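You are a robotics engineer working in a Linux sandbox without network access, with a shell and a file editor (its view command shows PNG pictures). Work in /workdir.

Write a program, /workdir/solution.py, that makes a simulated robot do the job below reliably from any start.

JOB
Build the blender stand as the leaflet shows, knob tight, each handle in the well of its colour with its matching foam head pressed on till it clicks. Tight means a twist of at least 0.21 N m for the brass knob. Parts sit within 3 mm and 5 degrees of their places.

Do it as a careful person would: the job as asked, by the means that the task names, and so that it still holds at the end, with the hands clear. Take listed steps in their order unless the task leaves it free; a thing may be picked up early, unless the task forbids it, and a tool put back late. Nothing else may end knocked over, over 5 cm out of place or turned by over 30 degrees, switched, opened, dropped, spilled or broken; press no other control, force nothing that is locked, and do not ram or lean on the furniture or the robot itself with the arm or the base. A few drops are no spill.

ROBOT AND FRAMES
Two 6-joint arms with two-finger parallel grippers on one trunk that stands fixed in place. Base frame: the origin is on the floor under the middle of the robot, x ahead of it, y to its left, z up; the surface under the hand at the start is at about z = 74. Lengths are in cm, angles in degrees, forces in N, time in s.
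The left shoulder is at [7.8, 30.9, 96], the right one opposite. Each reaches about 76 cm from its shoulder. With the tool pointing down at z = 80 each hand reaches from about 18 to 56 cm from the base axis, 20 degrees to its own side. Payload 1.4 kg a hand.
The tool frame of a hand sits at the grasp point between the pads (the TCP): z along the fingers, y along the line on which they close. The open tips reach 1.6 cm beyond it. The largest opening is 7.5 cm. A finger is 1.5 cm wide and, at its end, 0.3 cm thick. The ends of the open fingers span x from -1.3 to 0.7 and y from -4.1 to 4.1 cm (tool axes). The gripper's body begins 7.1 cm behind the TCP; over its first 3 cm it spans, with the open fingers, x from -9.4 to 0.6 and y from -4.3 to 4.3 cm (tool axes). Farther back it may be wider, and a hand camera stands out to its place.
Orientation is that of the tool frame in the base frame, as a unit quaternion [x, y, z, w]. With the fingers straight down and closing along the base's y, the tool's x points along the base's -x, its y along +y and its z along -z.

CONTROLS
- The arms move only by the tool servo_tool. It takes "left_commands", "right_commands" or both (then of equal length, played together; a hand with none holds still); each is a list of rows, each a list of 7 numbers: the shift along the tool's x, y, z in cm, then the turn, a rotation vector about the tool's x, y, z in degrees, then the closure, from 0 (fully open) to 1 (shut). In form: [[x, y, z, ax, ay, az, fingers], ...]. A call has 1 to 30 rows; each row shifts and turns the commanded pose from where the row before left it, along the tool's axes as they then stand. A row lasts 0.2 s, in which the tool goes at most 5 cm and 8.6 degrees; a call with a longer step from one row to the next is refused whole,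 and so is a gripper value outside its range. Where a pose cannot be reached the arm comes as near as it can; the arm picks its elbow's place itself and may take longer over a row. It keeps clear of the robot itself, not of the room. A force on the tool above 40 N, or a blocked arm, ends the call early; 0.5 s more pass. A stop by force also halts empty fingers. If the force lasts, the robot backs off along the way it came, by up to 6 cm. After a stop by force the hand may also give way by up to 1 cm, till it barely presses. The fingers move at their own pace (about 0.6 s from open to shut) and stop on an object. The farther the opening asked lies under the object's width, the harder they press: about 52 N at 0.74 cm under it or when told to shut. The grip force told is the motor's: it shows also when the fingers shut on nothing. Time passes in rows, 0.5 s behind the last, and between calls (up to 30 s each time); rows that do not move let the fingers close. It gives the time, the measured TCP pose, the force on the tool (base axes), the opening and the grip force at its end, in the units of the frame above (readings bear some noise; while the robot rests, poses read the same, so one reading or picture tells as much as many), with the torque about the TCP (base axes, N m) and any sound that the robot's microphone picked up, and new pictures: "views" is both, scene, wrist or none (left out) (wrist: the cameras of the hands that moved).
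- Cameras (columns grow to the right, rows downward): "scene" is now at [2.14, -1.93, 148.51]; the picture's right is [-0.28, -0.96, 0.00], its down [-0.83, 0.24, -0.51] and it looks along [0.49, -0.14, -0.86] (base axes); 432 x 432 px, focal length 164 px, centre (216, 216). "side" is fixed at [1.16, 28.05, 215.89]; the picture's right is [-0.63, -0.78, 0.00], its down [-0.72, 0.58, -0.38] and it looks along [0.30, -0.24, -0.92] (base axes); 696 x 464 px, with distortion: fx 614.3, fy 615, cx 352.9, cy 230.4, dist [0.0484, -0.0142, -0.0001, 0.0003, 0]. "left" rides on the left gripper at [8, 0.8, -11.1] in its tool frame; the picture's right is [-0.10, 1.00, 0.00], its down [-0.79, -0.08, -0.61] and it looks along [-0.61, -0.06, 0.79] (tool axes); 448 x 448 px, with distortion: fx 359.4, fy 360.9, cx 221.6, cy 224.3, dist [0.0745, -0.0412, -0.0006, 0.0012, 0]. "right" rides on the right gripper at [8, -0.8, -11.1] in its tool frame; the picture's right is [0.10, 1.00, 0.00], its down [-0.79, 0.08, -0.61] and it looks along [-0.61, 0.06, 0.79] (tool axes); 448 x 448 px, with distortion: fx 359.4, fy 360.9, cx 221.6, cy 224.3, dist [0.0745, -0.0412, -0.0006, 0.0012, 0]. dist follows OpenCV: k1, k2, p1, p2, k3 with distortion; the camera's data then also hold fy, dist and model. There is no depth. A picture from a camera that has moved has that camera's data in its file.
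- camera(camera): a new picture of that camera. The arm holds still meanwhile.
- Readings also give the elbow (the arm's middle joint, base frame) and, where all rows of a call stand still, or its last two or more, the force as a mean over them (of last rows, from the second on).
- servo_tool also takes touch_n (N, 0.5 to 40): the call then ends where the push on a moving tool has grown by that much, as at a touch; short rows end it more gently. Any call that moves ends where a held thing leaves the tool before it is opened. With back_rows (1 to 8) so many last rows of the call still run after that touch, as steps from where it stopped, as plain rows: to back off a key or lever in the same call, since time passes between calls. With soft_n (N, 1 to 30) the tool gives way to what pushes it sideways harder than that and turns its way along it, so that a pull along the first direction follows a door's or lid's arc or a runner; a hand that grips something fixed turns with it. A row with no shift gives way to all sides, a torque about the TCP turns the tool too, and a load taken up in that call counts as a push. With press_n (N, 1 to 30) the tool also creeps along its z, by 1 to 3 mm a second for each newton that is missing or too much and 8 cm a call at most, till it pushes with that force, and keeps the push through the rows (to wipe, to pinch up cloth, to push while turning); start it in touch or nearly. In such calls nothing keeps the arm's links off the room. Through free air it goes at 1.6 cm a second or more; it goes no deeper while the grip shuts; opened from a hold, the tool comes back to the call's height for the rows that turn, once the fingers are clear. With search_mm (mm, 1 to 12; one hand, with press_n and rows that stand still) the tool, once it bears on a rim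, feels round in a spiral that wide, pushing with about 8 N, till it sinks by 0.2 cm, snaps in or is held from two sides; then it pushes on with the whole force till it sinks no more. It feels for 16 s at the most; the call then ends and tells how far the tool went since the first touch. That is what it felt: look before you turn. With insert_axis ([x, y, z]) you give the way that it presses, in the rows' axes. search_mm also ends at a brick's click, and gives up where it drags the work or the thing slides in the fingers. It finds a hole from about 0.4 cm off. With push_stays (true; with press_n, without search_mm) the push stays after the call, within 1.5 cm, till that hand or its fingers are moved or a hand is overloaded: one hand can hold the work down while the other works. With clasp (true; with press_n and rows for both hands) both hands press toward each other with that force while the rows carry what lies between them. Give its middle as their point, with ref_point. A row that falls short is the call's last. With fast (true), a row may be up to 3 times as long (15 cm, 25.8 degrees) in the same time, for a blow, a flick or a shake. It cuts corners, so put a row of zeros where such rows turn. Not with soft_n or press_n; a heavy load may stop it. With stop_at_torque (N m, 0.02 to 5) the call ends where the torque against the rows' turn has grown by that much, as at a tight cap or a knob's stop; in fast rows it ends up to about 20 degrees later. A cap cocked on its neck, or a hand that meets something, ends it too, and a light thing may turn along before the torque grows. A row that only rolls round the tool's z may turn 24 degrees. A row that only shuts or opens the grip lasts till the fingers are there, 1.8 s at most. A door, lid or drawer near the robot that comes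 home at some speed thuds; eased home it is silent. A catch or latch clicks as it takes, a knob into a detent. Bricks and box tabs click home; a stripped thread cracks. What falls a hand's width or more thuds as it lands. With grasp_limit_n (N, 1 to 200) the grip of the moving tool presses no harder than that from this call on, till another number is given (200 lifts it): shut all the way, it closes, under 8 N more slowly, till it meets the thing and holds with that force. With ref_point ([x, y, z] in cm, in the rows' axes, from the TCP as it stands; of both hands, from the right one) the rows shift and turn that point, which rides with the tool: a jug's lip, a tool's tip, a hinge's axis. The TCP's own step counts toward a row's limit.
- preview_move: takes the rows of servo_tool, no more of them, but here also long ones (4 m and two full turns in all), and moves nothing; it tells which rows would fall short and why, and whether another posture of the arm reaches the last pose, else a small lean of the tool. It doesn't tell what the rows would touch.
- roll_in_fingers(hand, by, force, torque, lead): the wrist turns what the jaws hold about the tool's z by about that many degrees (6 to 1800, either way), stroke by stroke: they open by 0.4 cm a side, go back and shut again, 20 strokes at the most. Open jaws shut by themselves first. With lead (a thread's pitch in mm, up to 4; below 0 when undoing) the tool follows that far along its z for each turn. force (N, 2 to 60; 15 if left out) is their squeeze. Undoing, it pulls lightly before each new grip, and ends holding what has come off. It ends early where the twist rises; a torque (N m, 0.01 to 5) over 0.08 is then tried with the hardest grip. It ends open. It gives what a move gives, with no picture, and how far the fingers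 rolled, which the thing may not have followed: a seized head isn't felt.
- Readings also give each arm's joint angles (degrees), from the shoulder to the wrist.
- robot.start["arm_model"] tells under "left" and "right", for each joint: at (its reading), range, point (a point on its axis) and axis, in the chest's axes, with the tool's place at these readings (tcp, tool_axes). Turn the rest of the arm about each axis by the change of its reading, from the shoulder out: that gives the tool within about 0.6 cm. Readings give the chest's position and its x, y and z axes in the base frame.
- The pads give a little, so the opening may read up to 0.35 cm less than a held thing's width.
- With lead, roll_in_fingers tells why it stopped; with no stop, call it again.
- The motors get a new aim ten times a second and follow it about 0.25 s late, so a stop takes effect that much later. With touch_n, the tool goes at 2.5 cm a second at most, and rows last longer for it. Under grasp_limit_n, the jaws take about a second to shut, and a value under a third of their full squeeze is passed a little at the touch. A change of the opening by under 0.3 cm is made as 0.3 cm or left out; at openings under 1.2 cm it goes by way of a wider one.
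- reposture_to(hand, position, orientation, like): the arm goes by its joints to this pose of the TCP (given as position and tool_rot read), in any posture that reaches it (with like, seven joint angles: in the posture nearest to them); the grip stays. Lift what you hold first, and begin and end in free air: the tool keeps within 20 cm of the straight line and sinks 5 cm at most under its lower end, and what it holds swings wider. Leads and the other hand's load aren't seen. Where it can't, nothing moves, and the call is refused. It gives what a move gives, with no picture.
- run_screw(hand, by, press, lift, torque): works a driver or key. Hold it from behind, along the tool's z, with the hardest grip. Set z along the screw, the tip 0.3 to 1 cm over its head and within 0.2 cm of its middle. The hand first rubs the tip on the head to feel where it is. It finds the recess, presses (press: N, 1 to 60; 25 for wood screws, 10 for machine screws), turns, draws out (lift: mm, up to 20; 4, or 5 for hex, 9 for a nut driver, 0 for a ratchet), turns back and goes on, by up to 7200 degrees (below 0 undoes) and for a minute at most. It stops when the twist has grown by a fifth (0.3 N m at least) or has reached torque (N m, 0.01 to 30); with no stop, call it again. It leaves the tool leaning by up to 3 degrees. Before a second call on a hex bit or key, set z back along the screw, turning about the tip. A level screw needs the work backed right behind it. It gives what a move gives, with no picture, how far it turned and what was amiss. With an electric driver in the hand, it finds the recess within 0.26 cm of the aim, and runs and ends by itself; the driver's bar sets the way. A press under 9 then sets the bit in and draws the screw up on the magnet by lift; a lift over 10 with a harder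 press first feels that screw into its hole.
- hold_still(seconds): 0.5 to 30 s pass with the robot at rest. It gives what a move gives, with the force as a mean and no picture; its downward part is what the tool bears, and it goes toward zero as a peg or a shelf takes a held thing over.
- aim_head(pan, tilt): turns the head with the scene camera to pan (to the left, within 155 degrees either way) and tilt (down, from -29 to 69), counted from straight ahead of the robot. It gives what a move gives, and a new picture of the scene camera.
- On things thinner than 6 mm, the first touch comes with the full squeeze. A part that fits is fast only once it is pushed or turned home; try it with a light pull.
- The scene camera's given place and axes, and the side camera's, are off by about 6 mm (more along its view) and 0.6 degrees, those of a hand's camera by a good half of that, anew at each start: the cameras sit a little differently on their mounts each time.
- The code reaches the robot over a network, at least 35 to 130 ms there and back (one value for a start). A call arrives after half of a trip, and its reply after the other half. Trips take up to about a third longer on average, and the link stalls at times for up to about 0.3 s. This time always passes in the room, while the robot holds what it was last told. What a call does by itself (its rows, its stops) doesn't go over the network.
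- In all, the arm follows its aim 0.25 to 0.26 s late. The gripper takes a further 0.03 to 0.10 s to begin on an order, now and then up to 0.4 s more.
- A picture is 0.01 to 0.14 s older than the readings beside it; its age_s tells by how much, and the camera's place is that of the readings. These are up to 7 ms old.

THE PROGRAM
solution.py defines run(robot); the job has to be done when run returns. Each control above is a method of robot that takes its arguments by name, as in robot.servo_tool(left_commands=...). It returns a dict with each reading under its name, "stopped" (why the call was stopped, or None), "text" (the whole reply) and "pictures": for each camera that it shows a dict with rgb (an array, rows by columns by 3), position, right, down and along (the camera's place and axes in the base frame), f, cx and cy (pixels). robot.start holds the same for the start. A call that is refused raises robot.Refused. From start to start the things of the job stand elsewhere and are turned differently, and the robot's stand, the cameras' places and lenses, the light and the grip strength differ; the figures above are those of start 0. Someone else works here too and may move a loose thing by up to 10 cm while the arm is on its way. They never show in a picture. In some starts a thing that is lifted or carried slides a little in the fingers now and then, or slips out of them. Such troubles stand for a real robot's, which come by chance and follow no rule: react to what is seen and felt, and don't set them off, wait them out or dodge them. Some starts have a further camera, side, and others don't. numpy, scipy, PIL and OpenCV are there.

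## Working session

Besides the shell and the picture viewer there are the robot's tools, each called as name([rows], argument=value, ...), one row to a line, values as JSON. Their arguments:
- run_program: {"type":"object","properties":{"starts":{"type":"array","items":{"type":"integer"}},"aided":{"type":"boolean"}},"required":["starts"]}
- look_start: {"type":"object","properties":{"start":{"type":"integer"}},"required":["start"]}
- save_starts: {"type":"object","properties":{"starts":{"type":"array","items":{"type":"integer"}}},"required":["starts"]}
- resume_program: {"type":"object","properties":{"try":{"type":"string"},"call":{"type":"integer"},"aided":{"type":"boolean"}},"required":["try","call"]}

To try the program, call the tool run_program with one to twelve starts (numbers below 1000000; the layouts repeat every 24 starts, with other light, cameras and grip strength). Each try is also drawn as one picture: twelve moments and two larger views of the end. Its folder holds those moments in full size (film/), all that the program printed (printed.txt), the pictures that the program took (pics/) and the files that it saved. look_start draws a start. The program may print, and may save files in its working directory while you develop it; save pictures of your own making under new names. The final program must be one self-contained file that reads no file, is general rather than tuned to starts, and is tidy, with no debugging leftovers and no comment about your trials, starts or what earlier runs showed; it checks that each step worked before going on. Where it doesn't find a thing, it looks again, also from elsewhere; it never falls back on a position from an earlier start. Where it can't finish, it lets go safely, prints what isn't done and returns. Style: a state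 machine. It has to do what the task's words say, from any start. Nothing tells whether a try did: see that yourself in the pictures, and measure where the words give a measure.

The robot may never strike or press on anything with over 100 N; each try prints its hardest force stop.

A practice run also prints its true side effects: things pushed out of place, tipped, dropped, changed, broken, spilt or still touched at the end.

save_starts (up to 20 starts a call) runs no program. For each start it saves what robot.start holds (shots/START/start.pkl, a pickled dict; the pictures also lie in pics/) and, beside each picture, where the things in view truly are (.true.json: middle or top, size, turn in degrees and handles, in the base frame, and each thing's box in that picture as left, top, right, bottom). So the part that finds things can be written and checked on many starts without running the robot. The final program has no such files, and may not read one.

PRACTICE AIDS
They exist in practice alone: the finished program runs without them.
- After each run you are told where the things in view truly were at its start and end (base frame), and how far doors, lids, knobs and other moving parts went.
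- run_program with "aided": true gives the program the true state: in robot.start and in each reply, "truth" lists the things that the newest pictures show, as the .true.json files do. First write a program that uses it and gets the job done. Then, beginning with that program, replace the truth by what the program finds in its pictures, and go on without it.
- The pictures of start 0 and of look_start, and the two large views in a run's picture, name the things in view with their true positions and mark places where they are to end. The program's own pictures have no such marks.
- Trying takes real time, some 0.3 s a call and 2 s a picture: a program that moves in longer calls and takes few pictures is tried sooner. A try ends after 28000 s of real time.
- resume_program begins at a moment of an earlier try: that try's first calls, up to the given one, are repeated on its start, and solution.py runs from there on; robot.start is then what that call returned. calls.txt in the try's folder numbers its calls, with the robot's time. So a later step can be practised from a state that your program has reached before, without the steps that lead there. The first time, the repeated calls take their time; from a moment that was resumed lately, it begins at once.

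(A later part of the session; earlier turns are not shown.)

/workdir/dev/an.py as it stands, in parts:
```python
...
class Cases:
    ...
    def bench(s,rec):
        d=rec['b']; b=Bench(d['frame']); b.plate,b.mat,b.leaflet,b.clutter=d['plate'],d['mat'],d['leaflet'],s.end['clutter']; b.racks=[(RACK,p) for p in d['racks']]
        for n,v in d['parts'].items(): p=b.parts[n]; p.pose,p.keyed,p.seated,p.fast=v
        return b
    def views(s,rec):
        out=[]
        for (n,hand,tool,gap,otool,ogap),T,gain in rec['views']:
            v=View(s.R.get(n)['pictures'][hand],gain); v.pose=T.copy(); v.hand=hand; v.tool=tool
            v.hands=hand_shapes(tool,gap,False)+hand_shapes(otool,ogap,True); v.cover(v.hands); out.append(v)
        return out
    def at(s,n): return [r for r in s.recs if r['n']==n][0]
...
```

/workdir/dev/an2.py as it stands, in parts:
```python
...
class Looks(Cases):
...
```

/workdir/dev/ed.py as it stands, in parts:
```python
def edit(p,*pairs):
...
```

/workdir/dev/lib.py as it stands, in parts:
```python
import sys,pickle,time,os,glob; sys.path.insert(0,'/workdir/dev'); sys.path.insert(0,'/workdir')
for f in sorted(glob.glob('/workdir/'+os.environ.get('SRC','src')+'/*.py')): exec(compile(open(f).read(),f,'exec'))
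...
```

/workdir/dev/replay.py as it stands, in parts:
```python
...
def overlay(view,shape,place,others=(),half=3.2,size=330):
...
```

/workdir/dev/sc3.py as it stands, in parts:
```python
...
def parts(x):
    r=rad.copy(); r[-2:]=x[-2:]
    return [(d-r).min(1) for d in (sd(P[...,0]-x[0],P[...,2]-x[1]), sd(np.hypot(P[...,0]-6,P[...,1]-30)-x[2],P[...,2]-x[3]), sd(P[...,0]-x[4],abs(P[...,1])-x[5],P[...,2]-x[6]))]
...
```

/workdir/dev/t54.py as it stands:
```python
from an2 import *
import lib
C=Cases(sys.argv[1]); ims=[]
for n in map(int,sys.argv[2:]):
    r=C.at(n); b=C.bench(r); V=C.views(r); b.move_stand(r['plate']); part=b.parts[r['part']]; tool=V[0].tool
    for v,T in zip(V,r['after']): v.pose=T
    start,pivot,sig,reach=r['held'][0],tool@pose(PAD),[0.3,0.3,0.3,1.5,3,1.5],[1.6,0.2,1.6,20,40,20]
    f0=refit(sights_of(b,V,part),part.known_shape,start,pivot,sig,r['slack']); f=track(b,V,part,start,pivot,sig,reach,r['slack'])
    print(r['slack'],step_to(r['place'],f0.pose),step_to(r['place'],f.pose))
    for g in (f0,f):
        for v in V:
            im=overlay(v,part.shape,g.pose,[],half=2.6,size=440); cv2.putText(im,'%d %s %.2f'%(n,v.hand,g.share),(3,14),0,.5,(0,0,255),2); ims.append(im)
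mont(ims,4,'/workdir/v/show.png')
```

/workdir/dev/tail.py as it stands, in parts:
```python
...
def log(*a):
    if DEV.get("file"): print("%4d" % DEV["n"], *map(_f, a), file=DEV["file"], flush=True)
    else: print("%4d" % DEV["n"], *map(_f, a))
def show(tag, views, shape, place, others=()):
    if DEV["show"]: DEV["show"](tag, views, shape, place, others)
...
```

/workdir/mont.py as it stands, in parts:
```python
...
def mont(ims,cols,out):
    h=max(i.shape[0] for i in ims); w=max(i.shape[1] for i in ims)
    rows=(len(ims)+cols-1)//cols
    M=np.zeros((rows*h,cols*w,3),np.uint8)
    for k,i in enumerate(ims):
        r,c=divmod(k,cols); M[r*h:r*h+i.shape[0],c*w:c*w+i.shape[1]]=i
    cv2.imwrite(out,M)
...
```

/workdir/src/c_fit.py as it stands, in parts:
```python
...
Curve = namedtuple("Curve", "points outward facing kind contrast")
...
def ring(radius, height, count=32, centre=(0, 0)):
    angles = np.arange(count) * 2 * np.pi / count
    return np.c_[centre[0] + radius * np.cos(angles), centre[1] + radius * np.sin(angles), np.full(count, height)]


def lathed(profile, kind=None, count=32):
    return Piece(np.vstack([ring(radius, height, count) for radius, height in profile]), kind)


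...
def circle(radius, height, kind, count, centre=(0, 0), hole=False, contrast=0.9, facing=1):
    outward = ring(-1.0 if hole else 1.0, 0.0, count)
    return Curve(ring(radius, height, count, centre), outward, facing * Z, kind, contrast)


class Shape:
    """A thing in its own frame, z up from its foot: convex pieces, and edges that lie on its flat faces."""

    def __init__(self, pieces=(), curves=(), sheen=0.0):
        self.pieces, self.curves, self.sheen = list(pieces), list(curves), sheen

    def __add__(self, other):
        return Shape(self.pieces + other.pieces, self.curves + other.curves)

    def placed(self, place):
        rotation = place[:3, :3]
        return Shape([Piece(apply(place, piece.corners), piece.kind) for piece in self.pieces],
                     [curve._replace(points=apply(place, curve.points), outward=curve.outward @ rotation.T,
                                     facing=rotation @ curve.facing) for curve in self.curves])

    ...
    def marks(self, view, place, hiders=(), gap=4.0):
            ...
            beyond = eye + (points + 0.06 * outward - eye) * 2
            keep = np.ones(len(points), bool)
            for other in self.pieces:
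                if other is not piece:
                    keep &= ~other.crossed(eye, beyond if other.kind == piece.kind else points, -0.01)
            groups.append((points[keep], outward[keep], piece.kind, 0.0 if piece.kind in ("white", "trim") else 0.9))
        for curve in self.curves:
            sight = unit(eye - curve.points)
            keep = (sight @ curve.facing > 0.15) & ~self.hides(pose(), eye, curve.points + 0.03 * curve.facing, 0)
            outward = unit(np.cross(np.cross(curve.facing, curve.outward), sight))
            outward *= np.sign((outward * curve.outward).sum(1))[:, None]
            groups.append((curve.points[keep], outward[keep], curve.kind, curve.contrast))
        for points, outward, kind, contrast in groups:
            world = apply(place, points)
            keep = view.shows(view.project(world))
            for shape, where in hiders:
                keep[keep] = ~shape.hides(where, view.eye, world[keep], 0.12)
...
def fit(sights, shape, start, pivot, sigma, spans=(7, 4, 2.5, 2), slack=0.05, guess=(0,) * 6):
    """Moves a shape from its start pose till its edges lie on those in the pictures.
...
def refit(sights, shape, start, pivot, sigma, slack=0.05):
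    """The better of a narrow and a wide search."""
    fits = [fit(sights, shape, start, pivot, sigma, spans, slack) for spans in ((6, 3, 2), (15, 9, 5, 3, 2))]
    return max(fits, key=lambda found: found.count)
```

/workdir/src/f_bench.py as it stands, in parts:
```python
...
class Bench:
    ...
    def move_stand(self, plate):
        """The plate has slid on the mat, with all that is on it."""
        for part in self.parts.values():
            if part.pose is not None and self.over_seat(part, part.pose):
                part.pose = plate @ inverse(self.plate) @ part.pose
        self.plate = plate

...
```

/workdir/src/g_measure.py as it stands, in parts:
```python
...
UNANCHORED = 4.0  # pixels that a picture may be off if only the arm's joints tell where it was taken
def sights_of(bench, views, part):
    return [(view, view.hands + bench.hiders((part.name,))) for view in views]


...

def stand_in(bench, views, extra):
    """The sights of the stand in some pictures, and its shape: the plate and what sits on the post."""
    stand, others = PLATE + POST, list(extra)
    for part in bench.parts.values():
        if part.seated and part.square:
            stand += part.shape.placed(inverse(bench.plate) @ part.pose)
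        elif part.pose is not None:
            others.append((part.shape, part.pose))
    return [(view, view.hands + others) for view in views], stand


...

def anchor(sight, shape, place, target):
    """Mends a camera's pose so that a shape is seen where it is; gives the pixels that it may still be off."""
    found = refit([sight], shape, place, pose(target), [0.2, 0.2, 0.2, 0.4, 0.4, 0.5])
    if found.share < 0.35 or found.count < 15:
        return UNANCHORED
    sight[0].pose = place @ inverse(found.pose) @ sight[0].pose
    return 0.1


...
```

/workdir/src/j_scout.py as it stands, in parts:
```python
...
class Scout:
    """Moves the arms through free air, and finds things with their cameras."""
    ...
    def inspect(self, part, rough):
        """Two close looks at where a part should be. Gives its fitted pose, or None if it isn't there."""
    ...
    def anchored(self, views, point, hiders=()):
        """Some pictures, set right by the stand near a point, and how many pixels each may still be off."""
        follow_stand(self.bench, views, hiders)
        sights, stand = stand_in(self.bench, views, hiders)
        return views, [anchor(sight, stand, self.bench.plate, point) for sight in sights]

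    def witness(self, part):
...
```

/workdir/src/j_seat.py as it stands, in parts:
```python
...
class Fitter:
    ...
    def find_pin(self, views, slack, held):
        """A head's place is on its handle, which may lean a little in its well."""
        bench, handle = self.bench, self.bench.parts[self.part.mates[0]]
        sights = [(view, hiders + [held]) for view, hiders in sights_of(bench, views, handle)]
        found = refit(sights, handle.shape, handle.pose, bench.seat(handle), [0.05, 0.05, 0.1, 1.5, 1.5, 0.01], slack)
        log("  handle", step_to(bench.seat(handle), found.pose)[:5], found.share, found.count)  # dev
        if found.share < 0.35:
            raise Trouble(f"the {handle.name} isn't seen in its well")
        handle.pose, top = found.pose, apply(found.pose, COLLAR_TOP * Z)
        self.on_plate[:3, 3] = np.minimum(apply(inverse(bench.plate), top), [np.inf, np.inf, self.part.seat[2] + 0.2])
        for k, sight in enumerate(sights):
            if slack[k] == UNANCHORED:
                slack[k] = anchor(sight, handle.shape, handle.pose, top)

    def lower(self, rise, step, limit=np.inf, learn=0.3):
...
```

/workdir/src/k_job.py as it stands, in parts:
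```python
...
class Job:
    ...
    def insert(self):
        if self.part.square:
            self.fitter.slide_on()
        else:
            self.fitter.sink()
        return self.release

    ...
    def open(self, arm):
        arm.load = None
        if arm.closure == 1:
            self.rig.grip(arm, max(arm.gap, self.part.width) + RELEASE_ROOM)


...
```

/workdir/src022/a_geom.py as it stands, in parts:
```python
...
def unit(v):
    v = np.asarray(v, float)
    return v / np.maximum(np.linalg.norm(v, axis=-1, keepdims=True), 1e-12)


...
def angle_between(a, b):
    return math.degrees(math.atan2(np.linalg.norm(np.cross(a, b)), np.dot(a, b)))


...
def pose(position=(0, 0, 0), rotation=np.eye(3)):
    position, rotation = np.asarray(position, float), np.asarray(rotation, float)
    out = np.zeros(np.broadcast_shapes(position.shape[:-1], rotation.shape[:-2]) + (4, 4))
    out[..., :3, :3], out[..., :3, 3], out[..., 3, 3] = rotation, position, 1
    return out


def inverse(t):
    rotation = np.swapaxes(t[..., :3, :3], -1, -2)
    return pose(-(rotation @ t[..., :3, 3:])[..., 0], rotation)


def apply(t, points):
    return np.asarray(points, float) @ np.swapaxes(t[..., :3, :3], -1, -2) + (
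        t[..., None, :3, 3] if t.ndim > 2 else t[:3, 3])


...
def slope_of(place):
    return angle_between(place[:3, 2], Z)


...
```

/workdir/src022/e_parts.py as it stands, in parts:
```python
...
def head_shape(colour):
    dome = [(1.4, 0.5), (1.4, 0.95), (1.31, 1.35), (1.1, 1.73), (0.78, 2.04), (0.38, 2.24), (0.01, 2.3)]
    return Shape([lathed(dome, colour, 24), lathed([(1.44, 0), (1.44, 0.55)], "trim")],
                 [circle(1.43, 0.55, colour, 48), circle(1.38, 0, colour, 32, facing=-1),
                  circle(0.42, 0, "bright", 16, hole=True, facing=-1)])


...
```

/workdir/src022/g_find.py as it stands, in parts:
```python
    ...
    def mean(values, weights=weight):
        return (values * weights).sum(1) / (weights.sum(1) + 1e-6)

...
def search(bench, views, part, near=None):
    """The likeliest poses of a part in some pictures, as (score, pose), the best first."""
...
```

View /workdir/v/show.png

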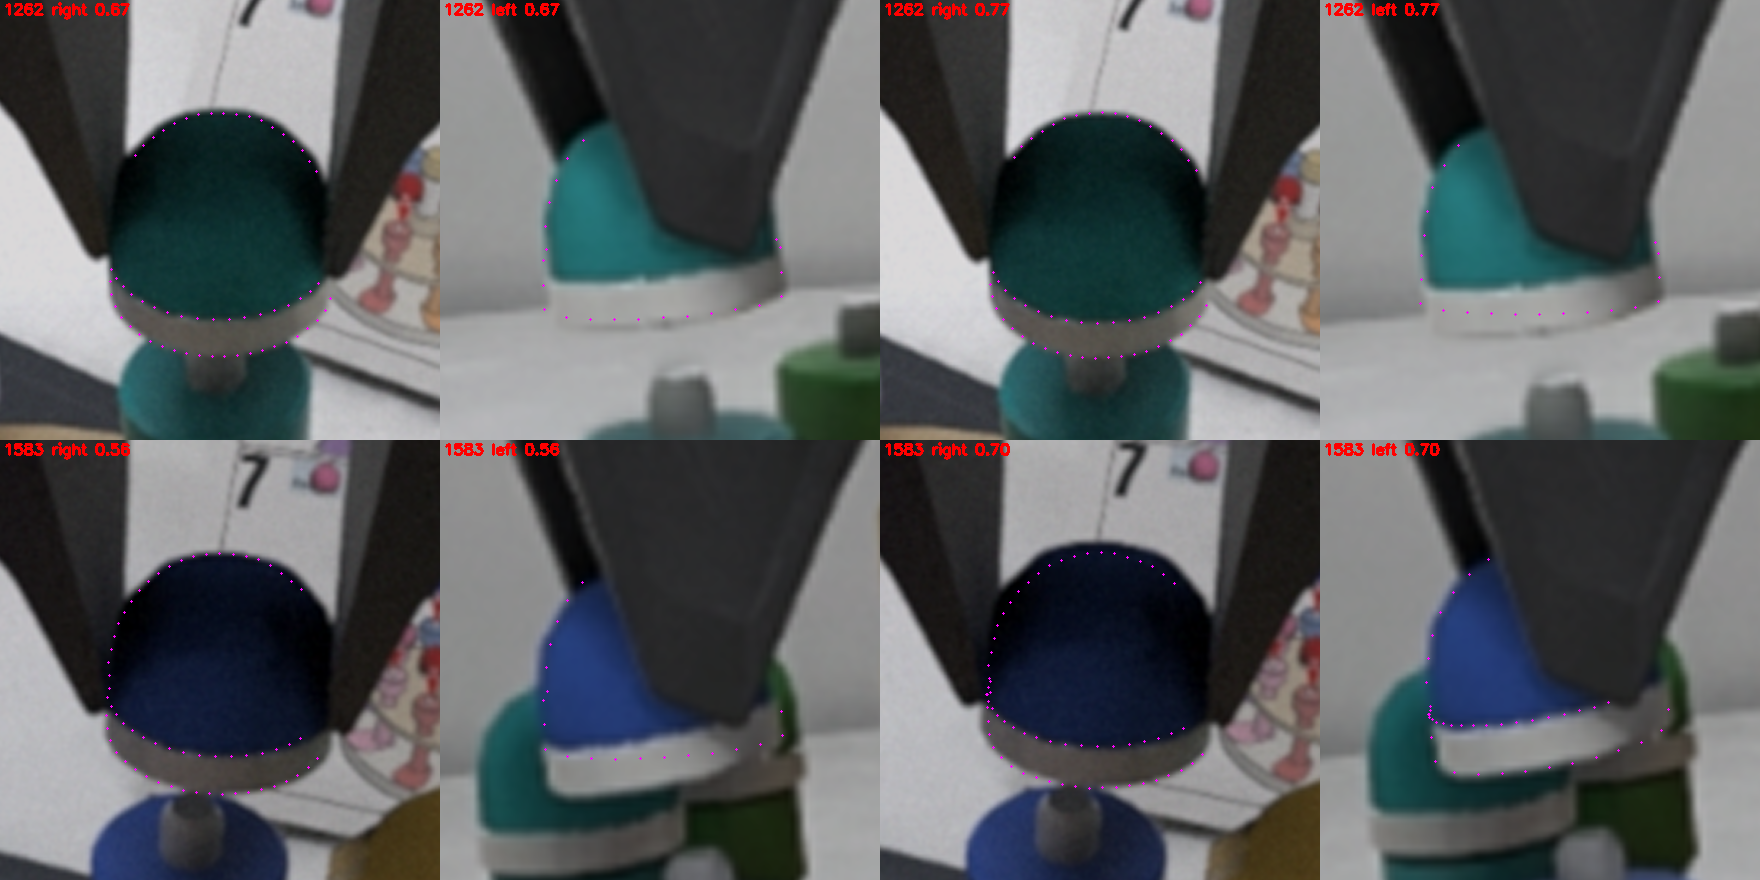

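```bash
cd /workdir && python3 - <<'EOF'
import sys; sys.path.insert(0,'/workdir/dev')
from ed import edit
edit('c_fit.py',
'facing=rotation @ curve.facing)','facing=curve.facing @ rotation.T)',
'keep = (sight @ curve.facing > 0.15) &','keep = ((sight * curve.facing).sum(1) > 0.15) &',
'and edges that lie on its flat faces."""','and edges that lie on its faces."""')
edit('e_parts.py',
'''    return Shape([lathed(dome, colour, 24), lathed([(1.44, 0), (1.44, 0.55)], "trim")],
                 [circle(1.43, 0.55, colour, 48), circle(1.38, 0, colour, 32, facing=-1),
                  circle(0.42, 0, "bright", 16, hole=True, facing=-1)])
''','''    band = Curve(ring(1.43, 0.55, 48), ring(0.6, -0.8, 48), ring(0.8, 0.6, 48), colour, 0.9)
    return Shape([lathed(dome, colour, 24), lathed([(1.44, 0), (1.44, 0.55)], "trim")],
                 [band, circle(1.38, 0, colour, 32, facing=-1), circle(0.42, 0, "bright", 16, hole=True, facing=-1)])
''')
edit('g_measure.py',
'''def stand_in(bench, views, extra):
    """The sights of the stand in some pictures, and its shape: the plate and what sits on the post."""''',
'''def stand_in(bench, views, extra, whole=False):
    """The sights of the stand in some pictures, and its shape: the plate and what is keyed to its post, or the whole."""''',
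'if part.seated and part.square:','if part.seated and (part.square or whole):')
edit('j_scout.py',
'''        sights, stand = stand_in(self.bench, views, hiders)
        return views, [anchor(sight, stand, self.bench.plate, point) for sight in sights]
''','''        slack = [UNANCHORED] * len(views)
        for whole in (False, True):
            if UNANCHORED in slack:
                sights, stand = stand_in(self.bench, views, hiders, whole)
                slack = [anchor(sight, stand, self.bench.plate, point) if pixels == UNANCHORED else pixels
                         for sight, pixels in zip(sights, slack)]
        return views, slack
''')
edit('j_seat.py',
'''        for k, sight in enumerate(sights):
            if slack[k] == UNANCHORED:
                slack[k] = anchor(sight, handle.shape, handle.pose, top)
''','')
EOF
cd dev; python3 t54.py 022_start90 1262 1583; cat > t55.py <<'EOF'
"""t55.py RUN...: the anchors of views that had none; and core vs whole anchors for all head sights"""
from an import *
import time
for run in sys.argv[1:]:
    C=Cases(run)
    for r in C.recs:
        if r['caller']!='sight' or not (UNANCHORED in r['slack'] or r['part'].endswith('head')): continue
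        b=C.bench(r); b.move_stand(r['plate']); part=b.parts[r['part']]; held=[(part.shape,r['held'][0])]
        res=[]
        for whole in (False,True):
            V=C.views(r); t=time.process_time(); sights,stand=stand_in(b,V,held,whole); out=[]
            for s in sights:
                f=refit([s],stand,b.plate,pose(r['point']),[0.2,0.2,0.2,0.4,0.4,0.5])
                d=(apply(f.pose@inverse(b.plate),r['point'])-r['point'])@s[0].pose[:3,:3]
                out.append('%.2f/%3d %s'%(f.share,f.count,np.array2string(d,formatter={'float_kind':lambda x:'%5.2f'%x})))
            res.append((out,time.process_time()-t))
        print(run[-2:],r['n'],r['part'][:6].ljust(6),'own',res[0][0][0],res[1][0][0],'| obs',res[0][0][1],res[1][0][1],'%.1f %.1f'%(res[0][1],res[1][1]),flush=True)
EOF
python3 t55.py 022_start90
```

```text
[0.1, 0.1] [-0.09 -0.09  1.42  0.43 -0.08  0.08] [-0.09 -0.09  1.42  0.43 -0.08  0.08]
   0   sought [0.29 -0.17 -0.34 -5.18 1.84 -3.15] 0.70 71 was 0.69 70 0.84
   0   sought [0.31 -0.19 -0.33 -5.37 1.23 0.85] 0.67 67 was 0.69 70 0.81
[0.1, 0.1] [ 0.46 -0.22  1.56 -3.38  3.93 -0.21] [ 0.46 -0.22  1.56 -3.38  3.93 -0.21]
90 286 disc   own 0.00/  0 [ 0.00 -0.00 -0.00] 0.00/  0 [ 0.00 -0.00 -0.00] | obs 0.96/ 49 [ 0.16  0.03 -0.02] 0.96/ 49 [ 0.16  0.03 -0.02] 0.6 0.6
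90 290 disc   own 0.00/  0 [ 0.00 -0.00 -0.00] 0.00/  0 [ 0.00 -0.00 -0.00] | obs 0.93/ 39 [ 0.15 -0.02 -0.05] 0.93/ 39 [ 0.15 -0.02 -0.05] 0.6 0.6
90 1132 teal h own 0.74/ 14 [ 0.02  0.26  0.07] 0.64/173 [-0.09  0.22  0.06] | obs 0.92/121 [ 0.24 -0.03  0.02] 0.69/339 [ 0.23 -0.03  0.02] 1.6 2.7
90 1136 teal h own 0.69/ 11 [ 0.09  0.10  0.02] 0.63/174 [ 0.00  0.04  0.12] | obs 0.94/123 [ 0.23 -0.04  0.01] 0.69/337 [ 0.21 -0.05  0.02] 1.6 2.7
90 1143 teal h own 0.60/  9 [ 0.11  0.09  0.06] 0.61/175 [ 0.03  0.05  0.10] | obs 0.92/121 [ 0.21 -0.02  0.03] 0.69/336 [ 0.20 -0.03  0.03] 1.6 2.8
90 1153 teal h own 0.59/ 10 [ 0.02  0.11  0.09] 0.63/165 [-0.05  0.08  0.07] | obs 0.94/122 [ 0.20 -0.02  0.03] 0.68/334 [ 0.19 -0.03  0.03] 1.6 2.7
90 1161 teal h own 0.56/  9 [ 0.09  0.19  0.12] 0.60/152 [ 0.03  0.15  0.05] | obs 0.91/117 [ 0.19 -0.02  0.04] 0.66/324 [ 0.17 -0.02  0.04] 1.6 2.7
90 1202 teal h own 0.69/ 11 [-0.14  0.10 -0.17] 0.62/160 [-0.05  0.05  0.06] | obs 0.92/109 [ 0.18 -0.01  0.05] 0.71/340 [ 0.18 -0.01  0.07] 1.6 2.8
90 1248 teal h own 0.56/ 15 [-0.17  0.11  0.21] 0.52/182 [-0.27  0.11  0.06] | obs 0.92/ 59 [ 0.01 -0.18 -0.03] 0.62/266 [-0.01 -0.26  0.07] 1.6 3.0
90 1252 teal h own 0.74/ 26 [-0.17  0.09  0.20] 0.53/184 [-0.28  0.07  0.08] | obs 0.91/ 63 [ 0.00 -0.16 -0.05] 0.60/260 [-0.00 -0.21  0.00] 1.6 2.9
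90 1262 teal h own 0.85/ 28 [-0.03  0.07  0.22] 0.51/171 [-0.13  0.07  0.01] | obs 0.94/ 66 [ 0.00 -0.15 -0.04] 0.63/271 [-0.01 -0.21  0.03] 1.6 2.9
90 1296 green  own 0.86/ 65 [-0.05 -0.08  0.10] 0.55/220 [-0.07 -0.12  0.12] | obs 0.98/ 49 [ 0.04 -0.12 -0.01] 0.64/291 [ 0.05 -0.08 -0.06] 1.6 3.0
90 1300 green  own 0.78/ 68 [-0.15 -0.01  0.02] 0.50/195 [-0.16 -0.05  0.08] | obs 0.96/ 48 [ 0.05 -0.10 -0.01] 0.66/302 [ 0.07 -0.09 -0.02] 1.6 3.0
90 1363 purple own 0.94/ 16 [-0.09  0.26  0.10] 0.53/184 [-0.12  0.26  0.01] | obs 0.94/107 [ 0.22  0.11  0.10] 0.75/369 [ 0.21  0.11  0.09] 1.5 3.2
90 1367 purple own 0.88/ 29 [ 0.05  0.21 -0.08] 0.57/202 [-0.03  0.21 -0.05] | obs 0.95/116 [ 0.25  0.12 -0.05] 0.74/355 [ 0.25  0.11 -0.05] 1.6 3.2
90 1431 yellow own 0.87/ 97 [ 0.01 -0.22 -0.16] 0.61/280 [ 0.03 -0.20 -0.15] | obs 0.86/ 64 [ 0.12  0.19 -0.19] 0.68/340 [ 0.07  0.22 -0.29] 1.6 3.5
90 1435 yellow own 0.89/114 [ 0.04 -0.26 -0.11] 0.58/275 [ 0.05 -0.22 -0.14] | obs 0.88/ 66 [ 0.11  0.20 -0.19] 0.70/350 [ 0.09  0.21 -0.23] 1.6 3.4
90 1445 yellow own 0.86/126 [ 0.11 -0.50 -0.14] 0.60/273 [ 0.11 -0.45 -0.18] | obs 0.95/ 71 [ 0.10  0.18 -0.18] 0.70/337 [ 0.09  0.18 -0.20] 1.6 3.5
90 1471 pink h own 0.80/ 63 [ 0.32  0.18  0.05] 0.59/224 [ 0.33  0.20  0.04] | obs 0.88/158 [ 0.24  0.18 -0.03] 0.79/452 [ 0.25  0.16  0.01] 1.6 3.5
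90 1474 pink h own 0.85/ 71 [ 0.31  0.11  0.05] 0.62/215 [ 0.30  0.15  0.08] | obs 0.91/159 [ 0.24  0.18 -0.02] 0.82/443 [ 0.24  0.16  0.02] 1.6 3.5
90 1506 orange own 0.89/143 [ 0.08 -0.02 -0.08] 0.70/323 [ 0.10 -0.01 -0.06] | obs 0.95/ 37 [-0.20 -0.14 -0.08] 0.70/396 [-0.26 -0.07 -0.26] 1.6 3.9
90 1510 orange own 0.90/155 [ 0.18 -0.06 -0.02] 0.71/330 [ 0.20 -0.05 -0.00] | obs 0.95/ 38 [-0.22 -0.11 -0.10] 0.69/392 [-0.27 -0.07 -0.24] 1.6 3.9
90 1543 red he own 0.72/ 65 [ 0.25  0.06  0.15] 0.62/283 [ 0.27  0.07  0.14] | obs 0.90/104 [-0.16  0.09 -0.11] 0.74/411 [-0.12  0.07 -0.14] 1.6 4.2
90 1548 red he own 0.84/ 76 [ 0.15  0.02  0.10] 0.59/264 [ 0.16  0.02  0.09] | obs 0.90/104 [-0.14  0.08 -0.09] 0.72/373 [-0.11  0.08 -0.15] 1.6 4.2
90 1583 blue h own 0.75/ 15 [ 0.25  0.04  0.47] 0.52/240 [ 0.09  0.21 -0.08] | obs 0.89/118 [-0.28 -0.22 -0.07] 0.66/414 [-0.27 -0.30  0.05] 1.5 4.3
90 1586 blue h own 0.83/ 44 [ 0.17  0.10 -0.08] 0.55/257 [ 0.08  0.13 -0.10] | obs 0.92/120 [-0.26 -0.20 -0.08] 0.68/399 [-0.28 -0.28  0.04] 1.6 4.3
90 1598 blue h own 0.97/ 29 [ 0.05  0.13 -0.02] 0.50/237 [-0.10  0.23 -0.06] | obs 0.90/118 [-0.24 -0.20 -0.09] 0.66/409 [-0.29 -0.29  0.06] 1.6 4.4
```

View /workdir/v/show.png

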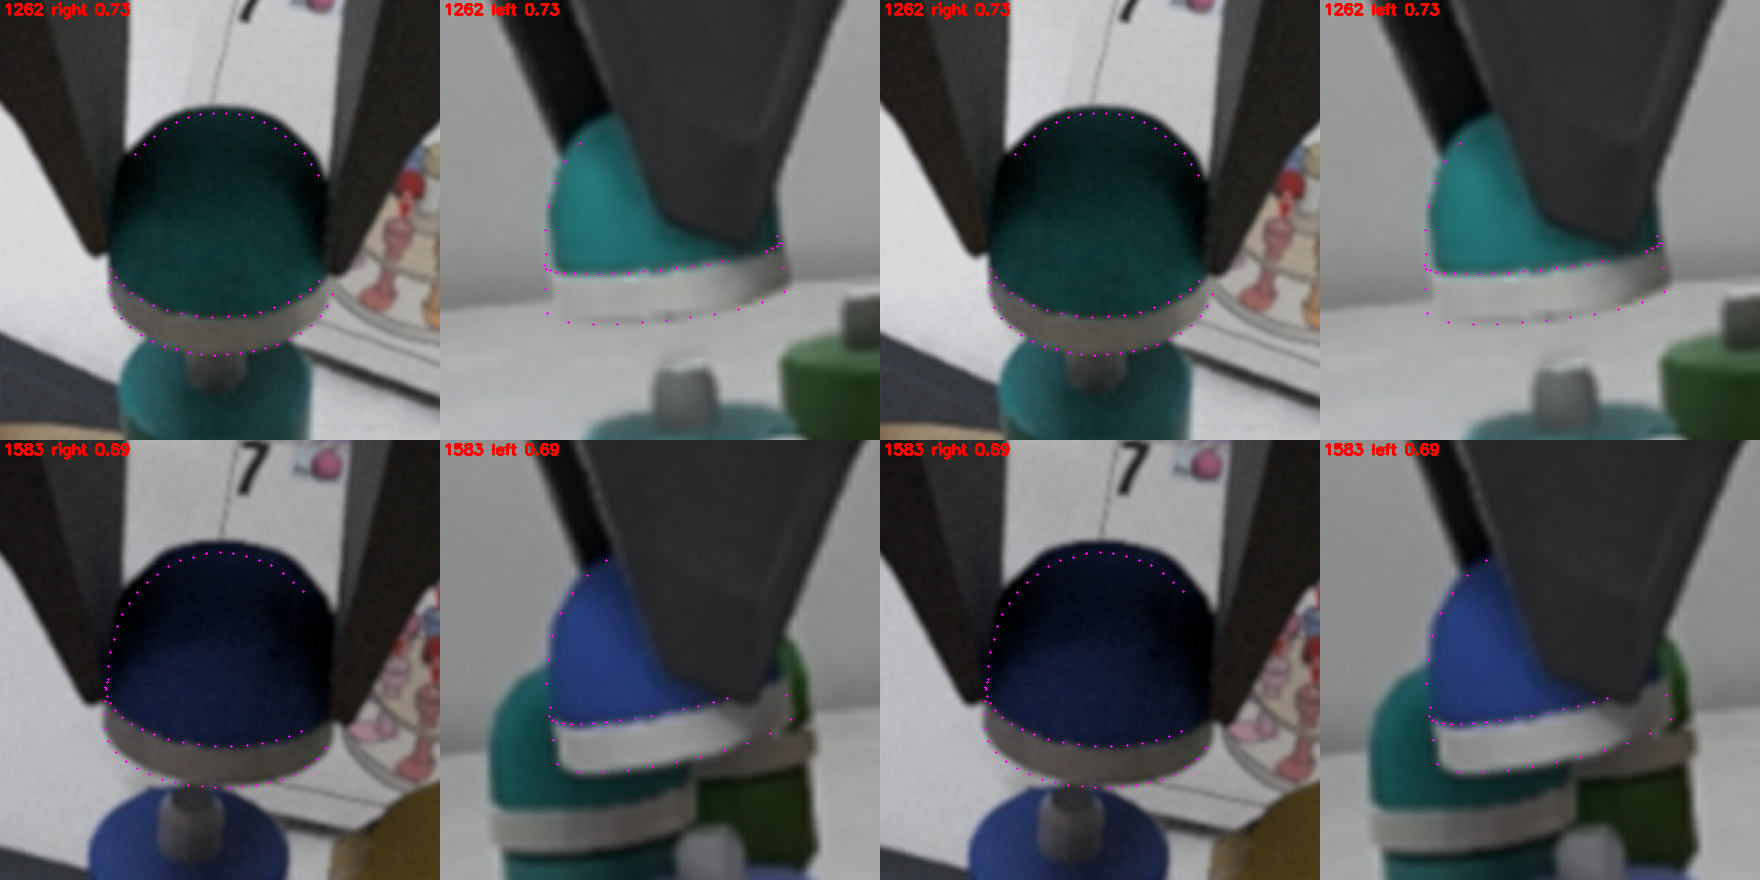

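```bash
cd /workdir && python3 - <<'EOF'
import sys; sys.path.insert(0,'/workdir/dev')
from ed import edit
edit('g_measure.py',
'''def anchor(sight, shape, place, target):
    """Mends a camera's pose so that a shape is seen where it is; gives the pixels that it may still be off."""''',
'''def anchor(sight, shape, place, target, least):
    """Mends a camera's pose by a shape, if it sees so many points of it; gives the pixels that it may still be off."""''',
'found.count < 15:\n        return UNANCHORED','found.count < least:\n        return UNANCHORED')
edit('j_scout.py',
'for whole in (False, True):','for whole, least in ((False, 45), (True, 15)):',
'self.bench.plate, point) if pixels','self.bench.plate, point, least) if pixels')
EOF
cd dev; cat > t56.py <<'EOF'
"""t56.py RUN...: Scout.inspect on the recorded looks against the recorded result"""
from an2 import *
import lib,time,types
logs=[]; vars(lib)['log']=lambda *a: logs.append(a); ims=[]
for run in sys.argv[1:]:
    C=Looks(run); T=0
    for r in C.recs:
        if r['kind']!='inspect': continue
        b=C.bench(r); V=C.views(r); part=b.parts[r['part']]; it=iter(V); logs.clear()
        s=Scout(types.SimpleNamespace(other=lambda a:a),b,None); s.nearest_arm=lambda p:None; s.park=lambda a:None; s.look_at=lambda *a:next(it)
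        t=time.process_time(); P=s.inspect(part,r['rough']); T+=time.process_time()-t; Q=r['result']; a=[l for l in logs if l[0]=='inspect'][0]
        diff=(P is None)!=(Q is None) or P is not None and (np.linalg.norm(apply(P,part.grip*Z)-apply(Q,part.grip*Z))>0.15 or angle_between(P[:3,2],Q[:3,2])>2)
        if diff or (P is not None and slope_of(P)>1):
            print(run[-2:],r['n'],part.name,'DIFF' if diff else '',None if Q is None else (Q[:3,3],round(slope_of(Q))),'->',None if P is None else (P[:3,3],round(slope_of(P))),'%.2f %d %.2f'%(a[8],a[9],a[11]),np.round(a[12]),np.array(a[13]),flush=True)
            if diff and P is not None:
                for v in V:
                    im=overlay(v,part.shape,P,[],half=4.0,size=300); cv2.putText(im,'%s %d'%(run[-2:],r['n']),(3,14),0,.5,(0,0,255),2); ims.append(im)
    print(run,'cpu %.0f'%T)
if ims: mont(ims[:30],min(len(ims),6),'/workdir/v/show.png')
EOF
cat /tmp/an3.txt | grep 022; python3 t56.py 022_start95 022_start90
```

```text
022_start95 67 1287
022_start90 94 1624
022_start80 96 1657
95 567 purple handle DIFF (array([25.2 ,  9.49, 75.08]), 4) -> (array([25.85,  9.28, 74.81]), 0) 0.80 85 0.61 [ 0.  4.  0. 36. 99.  0.] [1.39 1.35 1.41 0.92 0.8  1.41]
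95 718 orange handle DIFF (array([27.84, 15.51, 75.39]), 21) -> (array([24.7 , 15.41, 75.13]), 5) 0.92 107 0.59 [ 43.  40.   8.  21. 106.   5.] [0.56 0.9  0.85 1.25 0.88 1.41]
95 835 orange handle  (array([ 30.03, -15.19,  75.69]), 84) -> (array([ 30.03, -15.19,  75.69]), 84) 0.96 123 0.93 [84. 84.  2.] [1.79 1.79 0.58]
95 998 blue head DIFF (array([ 24.01, -20.7 ,  75.06]), 6) -> (array([ 24.03, -20.72,  75.09]), 7) 0.78 149 0.85 [  8.   7.   8.  10.  49. 141. 165.   8.] [1.52 1.53 1.51 1.52 1.4  1.06 1.09 1.52]
95 1035 green head  (array([ 27.54, -26.29,  75.13]), 2) -> (array([ 27.55, -26.29,  75.13]), 2) 0.83 136 0.92 [4. 2. 3.] [1.63 1.66 1.64]
95 1073 purple head  (array([ 40.27, -42.79,  74.64]), 22) -> (array([ 40.27, -42.79,  74.66]), 22) 0.93 132 0.89 [22. 22. 22.] [1.72 1.72 1.71]
95 1112 yellow head  (array([ 33.02, -21.06,  75.14]), 5) -> (array([ 33.04, -21.07,  75.14]), 5) 0.78 133 0.90 [  5.   5.   5.  45.  45. 147. 164.   5.] [1.57 1.56 1.58 1.49 1.47 1.01 1.04 1.58]
95 1158 pink head  (array([ 26.84, -38.39,  75.21]), 3) -> (array([ 26.83, -38.4 ,  75.24]), 3) 0.80 136 0.85 [  4.   5.   3.  37.  41. 130. 161.   3.] [1.51 1.51 1.54 1.47 1.45 0.91 1.02 1.52]
95 1193 orange head  (array([ 26.87, -13.  ,  75.09]), 7) -> (array([ 26.88, -13.02,  75.1 ]), 7) 0.77 134 0.90 [  7.   7.   7.  46.  48. 143. 163.   7.] [1.57 1.56 1.56 1.45 1.37 1.02 1.04 1.57]
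022_start95 cpu 28
90 62 blue head DIFF (array([ 33.78, -22.21,  74.89]), 10) -> (array([ 33.8 , -22.24,  74.9 ]), 10) 0.74 144 0.89 [ 10.  10.  10.  10.  48. 140. 163.  10.] [1.53 1.53 1.52 1.52 1.48 1.06 1.08 1.52]
90 93 green head  (array([ 31.47, -27.37,  74.98]), 5) -> (array([ 31.48, -27.38,  74.97]), 5) 0.82 143 0.92 [  5.   7.   5.  48.  47. 160. 164.   6.] [1.64 1.62 1.63 1.4  1.46 1.11 1.11 1.61]
90 124 blue head DIFF (array([ 32.94, -14.1 ,  74.81]), 0) -> (array([ 32.98, -14.06,  74.98]), 7) 0.80 140 0.90 [  7.   8.   8.  45.  47. 145. 162.   7.] [1.6  1.59 1.57 1.48 1.41 1.06 1.06 1.6 ]
90 155 blue head  (array([ 33.12, -13.94,  74.99]), 9) -> (array([ 33.11, -13.91,  74.99]), 9) 0.77 148 0.91 [  9.   9.   9.  34.  47. 140. 163.   9.] [1.57 1.55 1.57 1.38 1.46 1.04 1.09 1.57]
90 187 blue head DIFF (array([ 32.98, -14.14,  74.82]), 0) -> (array([ 33.04, -14.12,  75.04]), 8) 0.78 140 0.90 [  7.   9.   8.  47.  36. 144. 165.   8.] [1.56 1.55 1.58 1.49 1.4  1.08 1.09 1.58]
90 319 sleeve DIFF None -> (array([57.17, 15.68, 74.75]), 0) 0.96 78 0.84 [50. 69.  8. 46. 85.  0.] [0.43 0.42 0.63 0.7  0.63 1.81]
90 1019 orange handle  (array([24.63, 29.78, 74.97]), 1) -> (array([24.63, 29.78, 74.97]), 1) 0.89 101 0.55 [ 1.  1.  1. 31. 87.  1.] [1.34 1.35 1.33 0.9  0.72 1.34]
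90 1232 teal head  (array([ 37.72, -37.41,  74.58]), 24) -> (array([ 37.72, -37.42,  74.57]), 23) 0.89 128 0.85 [ 23.  23.  21.  42.  44. 135. 163.  21.] [1.64 1.64 1.52 1.53 1.48 1.02 1.   1.52]
90 1278 green head  (array([29.72, -6.68, 75.23]), 5) -> (array([29.73, -6.66, 75.23]), 5) 0.80 132 0.92 [  5.   6.   5.  44.  53. 146. 163.   6.] [1.61 1.59 1.61 1.46 1.3  1.12 1.11 1.6 ]
90 1316 purple head  (array([ 23.06, -27.18,  74.95]), 32) -> (array([ 23.04, -27.19,  74.95]), 31) 0.85 122 0.83 [ 15.  21.  14.  26.  31. 144. 165.  14.] [1.52 1.53 1.52 1.48 1.58 1.11 1.05 1.53]
90 1344 purple head  (array([29.58, -7.82, 75.05]), 9) -> (array([29.58, -7.82, 75.05]), 9) 0.78 151 0.91 [  9.   9.   9.  46.  50.  83. 163.   9.] [1.58 1.6  1.58 1.49 1.39 1.21 1.1  1.58]
90 1385 yellow head  (array([ 22.91, -11.58,  74.74]), 23) -> (array([ 22.9 , -11.58,  74.75]), 24) 0.87 124 0.88 [ 23.  24.  23.  44.  42. 162. 160.  23.] [1.63 1.65 1.61 1.46 1.42 1.02 0.99 1.61]
90 1413 yellow head  (array([27.18, -9.14, 75.23]), 8) -> (array([27.2 , -9.13, 75.21]), 8) 0.72 140 0.90 [  8.   8.   8.  40.  37. 116. 163.   8.] [1.51 1.49 1.51 1.44 1.42 0.89 1.03 1.52]
90 1455 pink head  (array([ 27.07, -32.82,  75.29]), 3) -> (array([ 27.06, -32.82,  75.3 ]), 4) 0.84 132 0.87 [  4.   4.   4.  34.  42. 145. 161.   4.] [1.6  1.61 1.6  1.35 1.4  1.01 0.96 1.6 ]
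90 1490 orange head  (array([ 22.57, -37.  ,  74.79]), 20) -> (array([ 22.57, -37.  ,  74.78]), 19) 0.89 125 0.90 [19. 19. 19.] [1.67 1.69 1.68]
90 1526 red head  (array([ 33.82, -32.6 ,  74.96]), 4) -> (array([ 33.83, -32.61,  74.98]), 5) 0.77 127 0.89 [  5.   7.   7.  44.  47. 147. 164.   7.] [1.57 1.52 1.53 1.42 1.45 1.03 1.09 1.53]
90 1564 blue head  (array([ 33.2 , -13.99,  75.05]), 8) -> (array([ 33.2 , -14.  ,  75.05]), 8) 0.75 144 0.91 [  8.   8.   8.  35.  48. 149. 164.   8.] [1.56 1.54 1.54 1.38 1.35 1.04 1.06 1.56]
022_start90 cpu 43
```

```bash
cd /workdir/dev; cat > t57.py <<'EOF'
from an2 import *
C=Looks(sys.argv[1]); ims=[]
for n in map(int,sys.argv[2:]):
    r=C.at(n); b=C.bench(r); V=C.views(r); part=b.parts[r['part']]; P=r['result']; S=sights_of(b,V,part)
    f=fit(S,part.shape,P,pose(apply(P,part.height/2*Z)),[.4,.4,.4,12,12,.01],(3,2),1.0)
    U=pose(apply(P,part.height/2*Z)-part.height/2*Z); g=fit(S,part.shape,U,U,[.4,.4,.4,.01,.01,.01],(5,3,2),1.0)
    print(n,f.pose[:3,3],f.pose[:3,2]*57,f.share,f.count,'| upright',g.pose[:3,3],g.share,g.count,[unit(v.eye-P[:3,3]) for v in V])
    for q in (f,g):
        for v in V:
            im=overlay(v,part.shape,q.pose,[],half=2.2,size=440); cv2.putText(im,'%d %s %.2f'%(n,v.hand,q.share),(3,14),0,.5,(0,0,255),2); ims.append(im)
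mont(ims,4,'/workdir/v/show.png')
EOF
python3 t57.py 022_start90 155 1413 1455
```

```text
155 [ 33.11 -13.93  74.99] [-7.9  -3.93 56.31] 0.7486910994764397 143 | upright [ 33.   -13.99  74.93] 0.78 117 [array([-0.16, -0.08,  0.98]), array([-0.29, -0.68,  0.67])]
1413 [27.19 -9.13 75.21] [-4.18 -6.44 56.48] 0.6974358974358974 136 | upright [27.14 -9.23 75.15] 0.738562091503268 113 [array([-0.12, -0.12,  0.99]), array([-0.11, -0.73,  0.67])]
1455 [ 27.06 -32.82  75.3 ] [-1.18  3.4  56.89] 0.8407643312101911 132 | upright [ 27.06 -32.77  75.25] 0.832258064516129 129 [array([-0.16, -0.  ,  0.99]), array([-0.53,  0.54,  0.65])]
```

View /workdir/v/show.png

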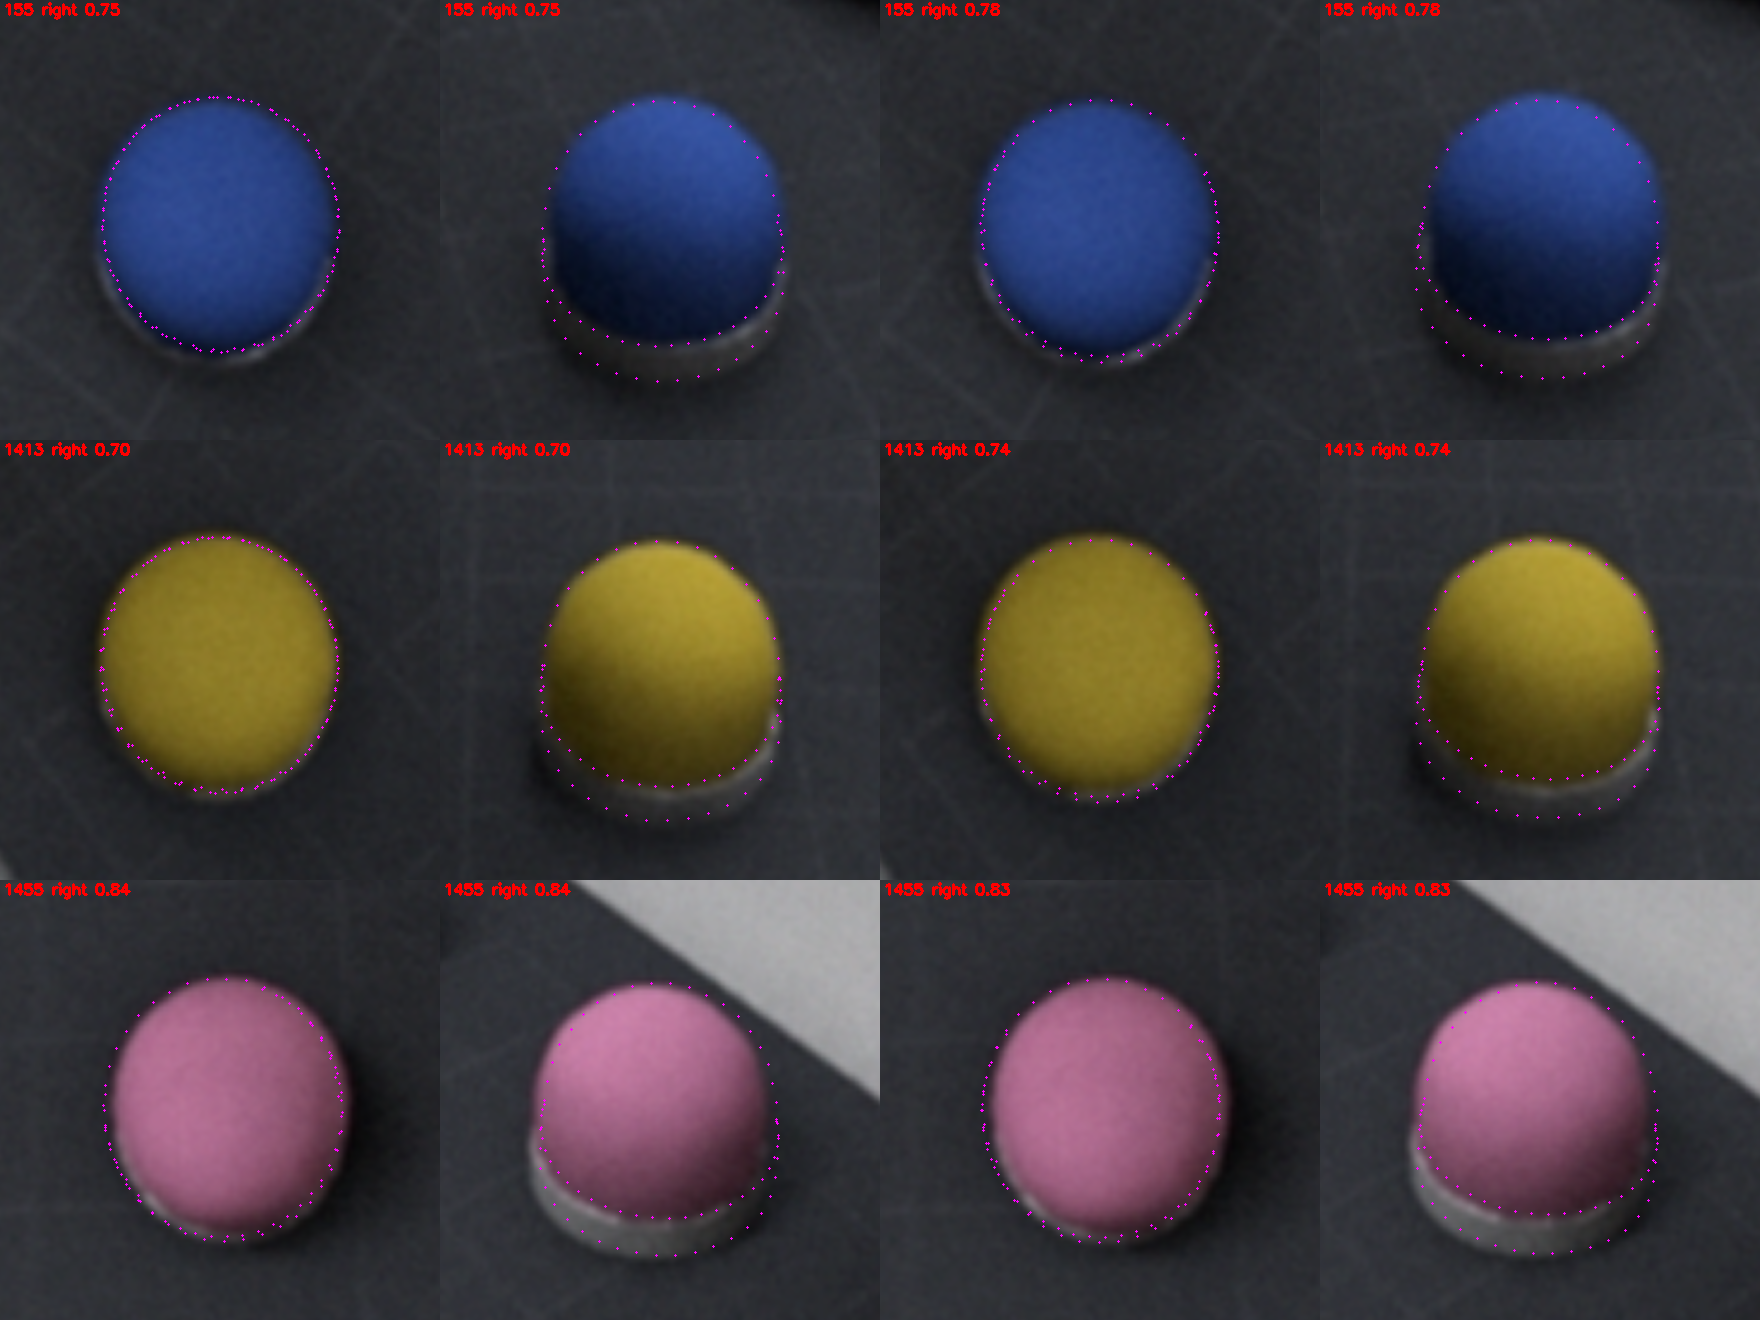

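```bash
cd /workdir; python3 - <<'EOF'
import re,glob,numpy as np
np.set_printoptions(precision=2,suppress=True,linewidth=200)
R=[]
V=lambda s:np.array([float(x) for x in s.split()])
for f in sorted(glob.glob('runs/022_*/log.txt')):
    cur=None
    for l in open(f):
        m=re.search(r'inspect (.*?) \[(.*?)\] slope (\S+)',l)
        if m: cur=dict(kind=m.group(1).split()[-1],p=V(m.group(2)),slope=float(m.group(3)),run=f[14:16],n=l.split()[0])
        m=re.search(r'hover \[(.*?)\]',l)
        if m and cur: cur['hover']=V(m.group(1))
        m=re.search(r'grasp: miss \[(.*?)\] gap (\S+) of \S+ force \[(.*?)\]',l)
        if m and cur: cur['F']=V(m.group(3))
        m=re.search(r'held \[(.*?)\]',l)
        if m and cur and 'hover' in cur and 'F' in cur: cur['held']=V(m.group(1)); R.append(cur); cur=None
for kind in ('head','handle','spacer','sleeve','knob'):
    A=np.array([[r['p'][2]-74.8,r['slope'],r['hover'][2],r['held'][2],np.hypot(*r['held'][3:5]),r['F'][2]] for r in R if r['kind']==kind and r['slope']<12 and r['p'][2]>74.4])
    for name,sel in (('pinned',A[:,1]<0.3),('free',A[:,1]>=0.3)):
        B=A[sel]
        if len(B)>1: print(kind,name,len(B),'mean',B.mean(0),'sd',B.std(0),'final z',(B[:,0]+B[:,2]+B[:,3]).mean().round(2),(B[:,0]+B[:,2]+B[:,3]).std().round(2),np.polyfit(B[:,0],B[:,0]+B[:,2]+B[:,3],1) if name=='free' else '')
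EOF
```

```text
head pinned 28 mean [ 0.01  0.    0.29 -0.1   2.41  3.23] sd [0.01 0.   0.21 0.07 0.87 0.92] final z 0.2 0.21 
head free 54 mean [ 0.31  6.47  0.11 -0.11  2.73  3.49] sd [0.12 1.87 0.2  0.08 1.85 1.15] final z 0.3 0.21 [0.14 0.26]
handle pinned 70 mean [ 0.    0.01  0.13 -0.1   1.86  2.79] sd [0.01 0.01 0.22 0.13 1.26 1.12] final z 0.04 0.22 
handle free 20 mean [ 0.37  1.47  0.05 -0.11  1.94  3.36] sd [0.27 1.48 0.16 0.16 1.55 1.09] final z 0.31 0.23 [0.66 0.07]
spacer pinned 11 mean [-0.02  0.04 -0.06 -0.03  0.4   3.66] sd [0.03 0.01 0.12 0.03 0.16 0.69] final z -0.11 0.14 
sleeve pinned 10 mean [-0.01  0.04 -0.08 -0.04  0.92  3.21] sd [0.03 0.02 0.12 0.03 0.61 0.81] final z -0.13 0.15 
knob pinned 15 mean [ 0.    0.    0.1  -0.05  0.61  3.14] sd [0.02 0.   0.13 0.1  0.33 0.69] final z 0.05 0.16 
```

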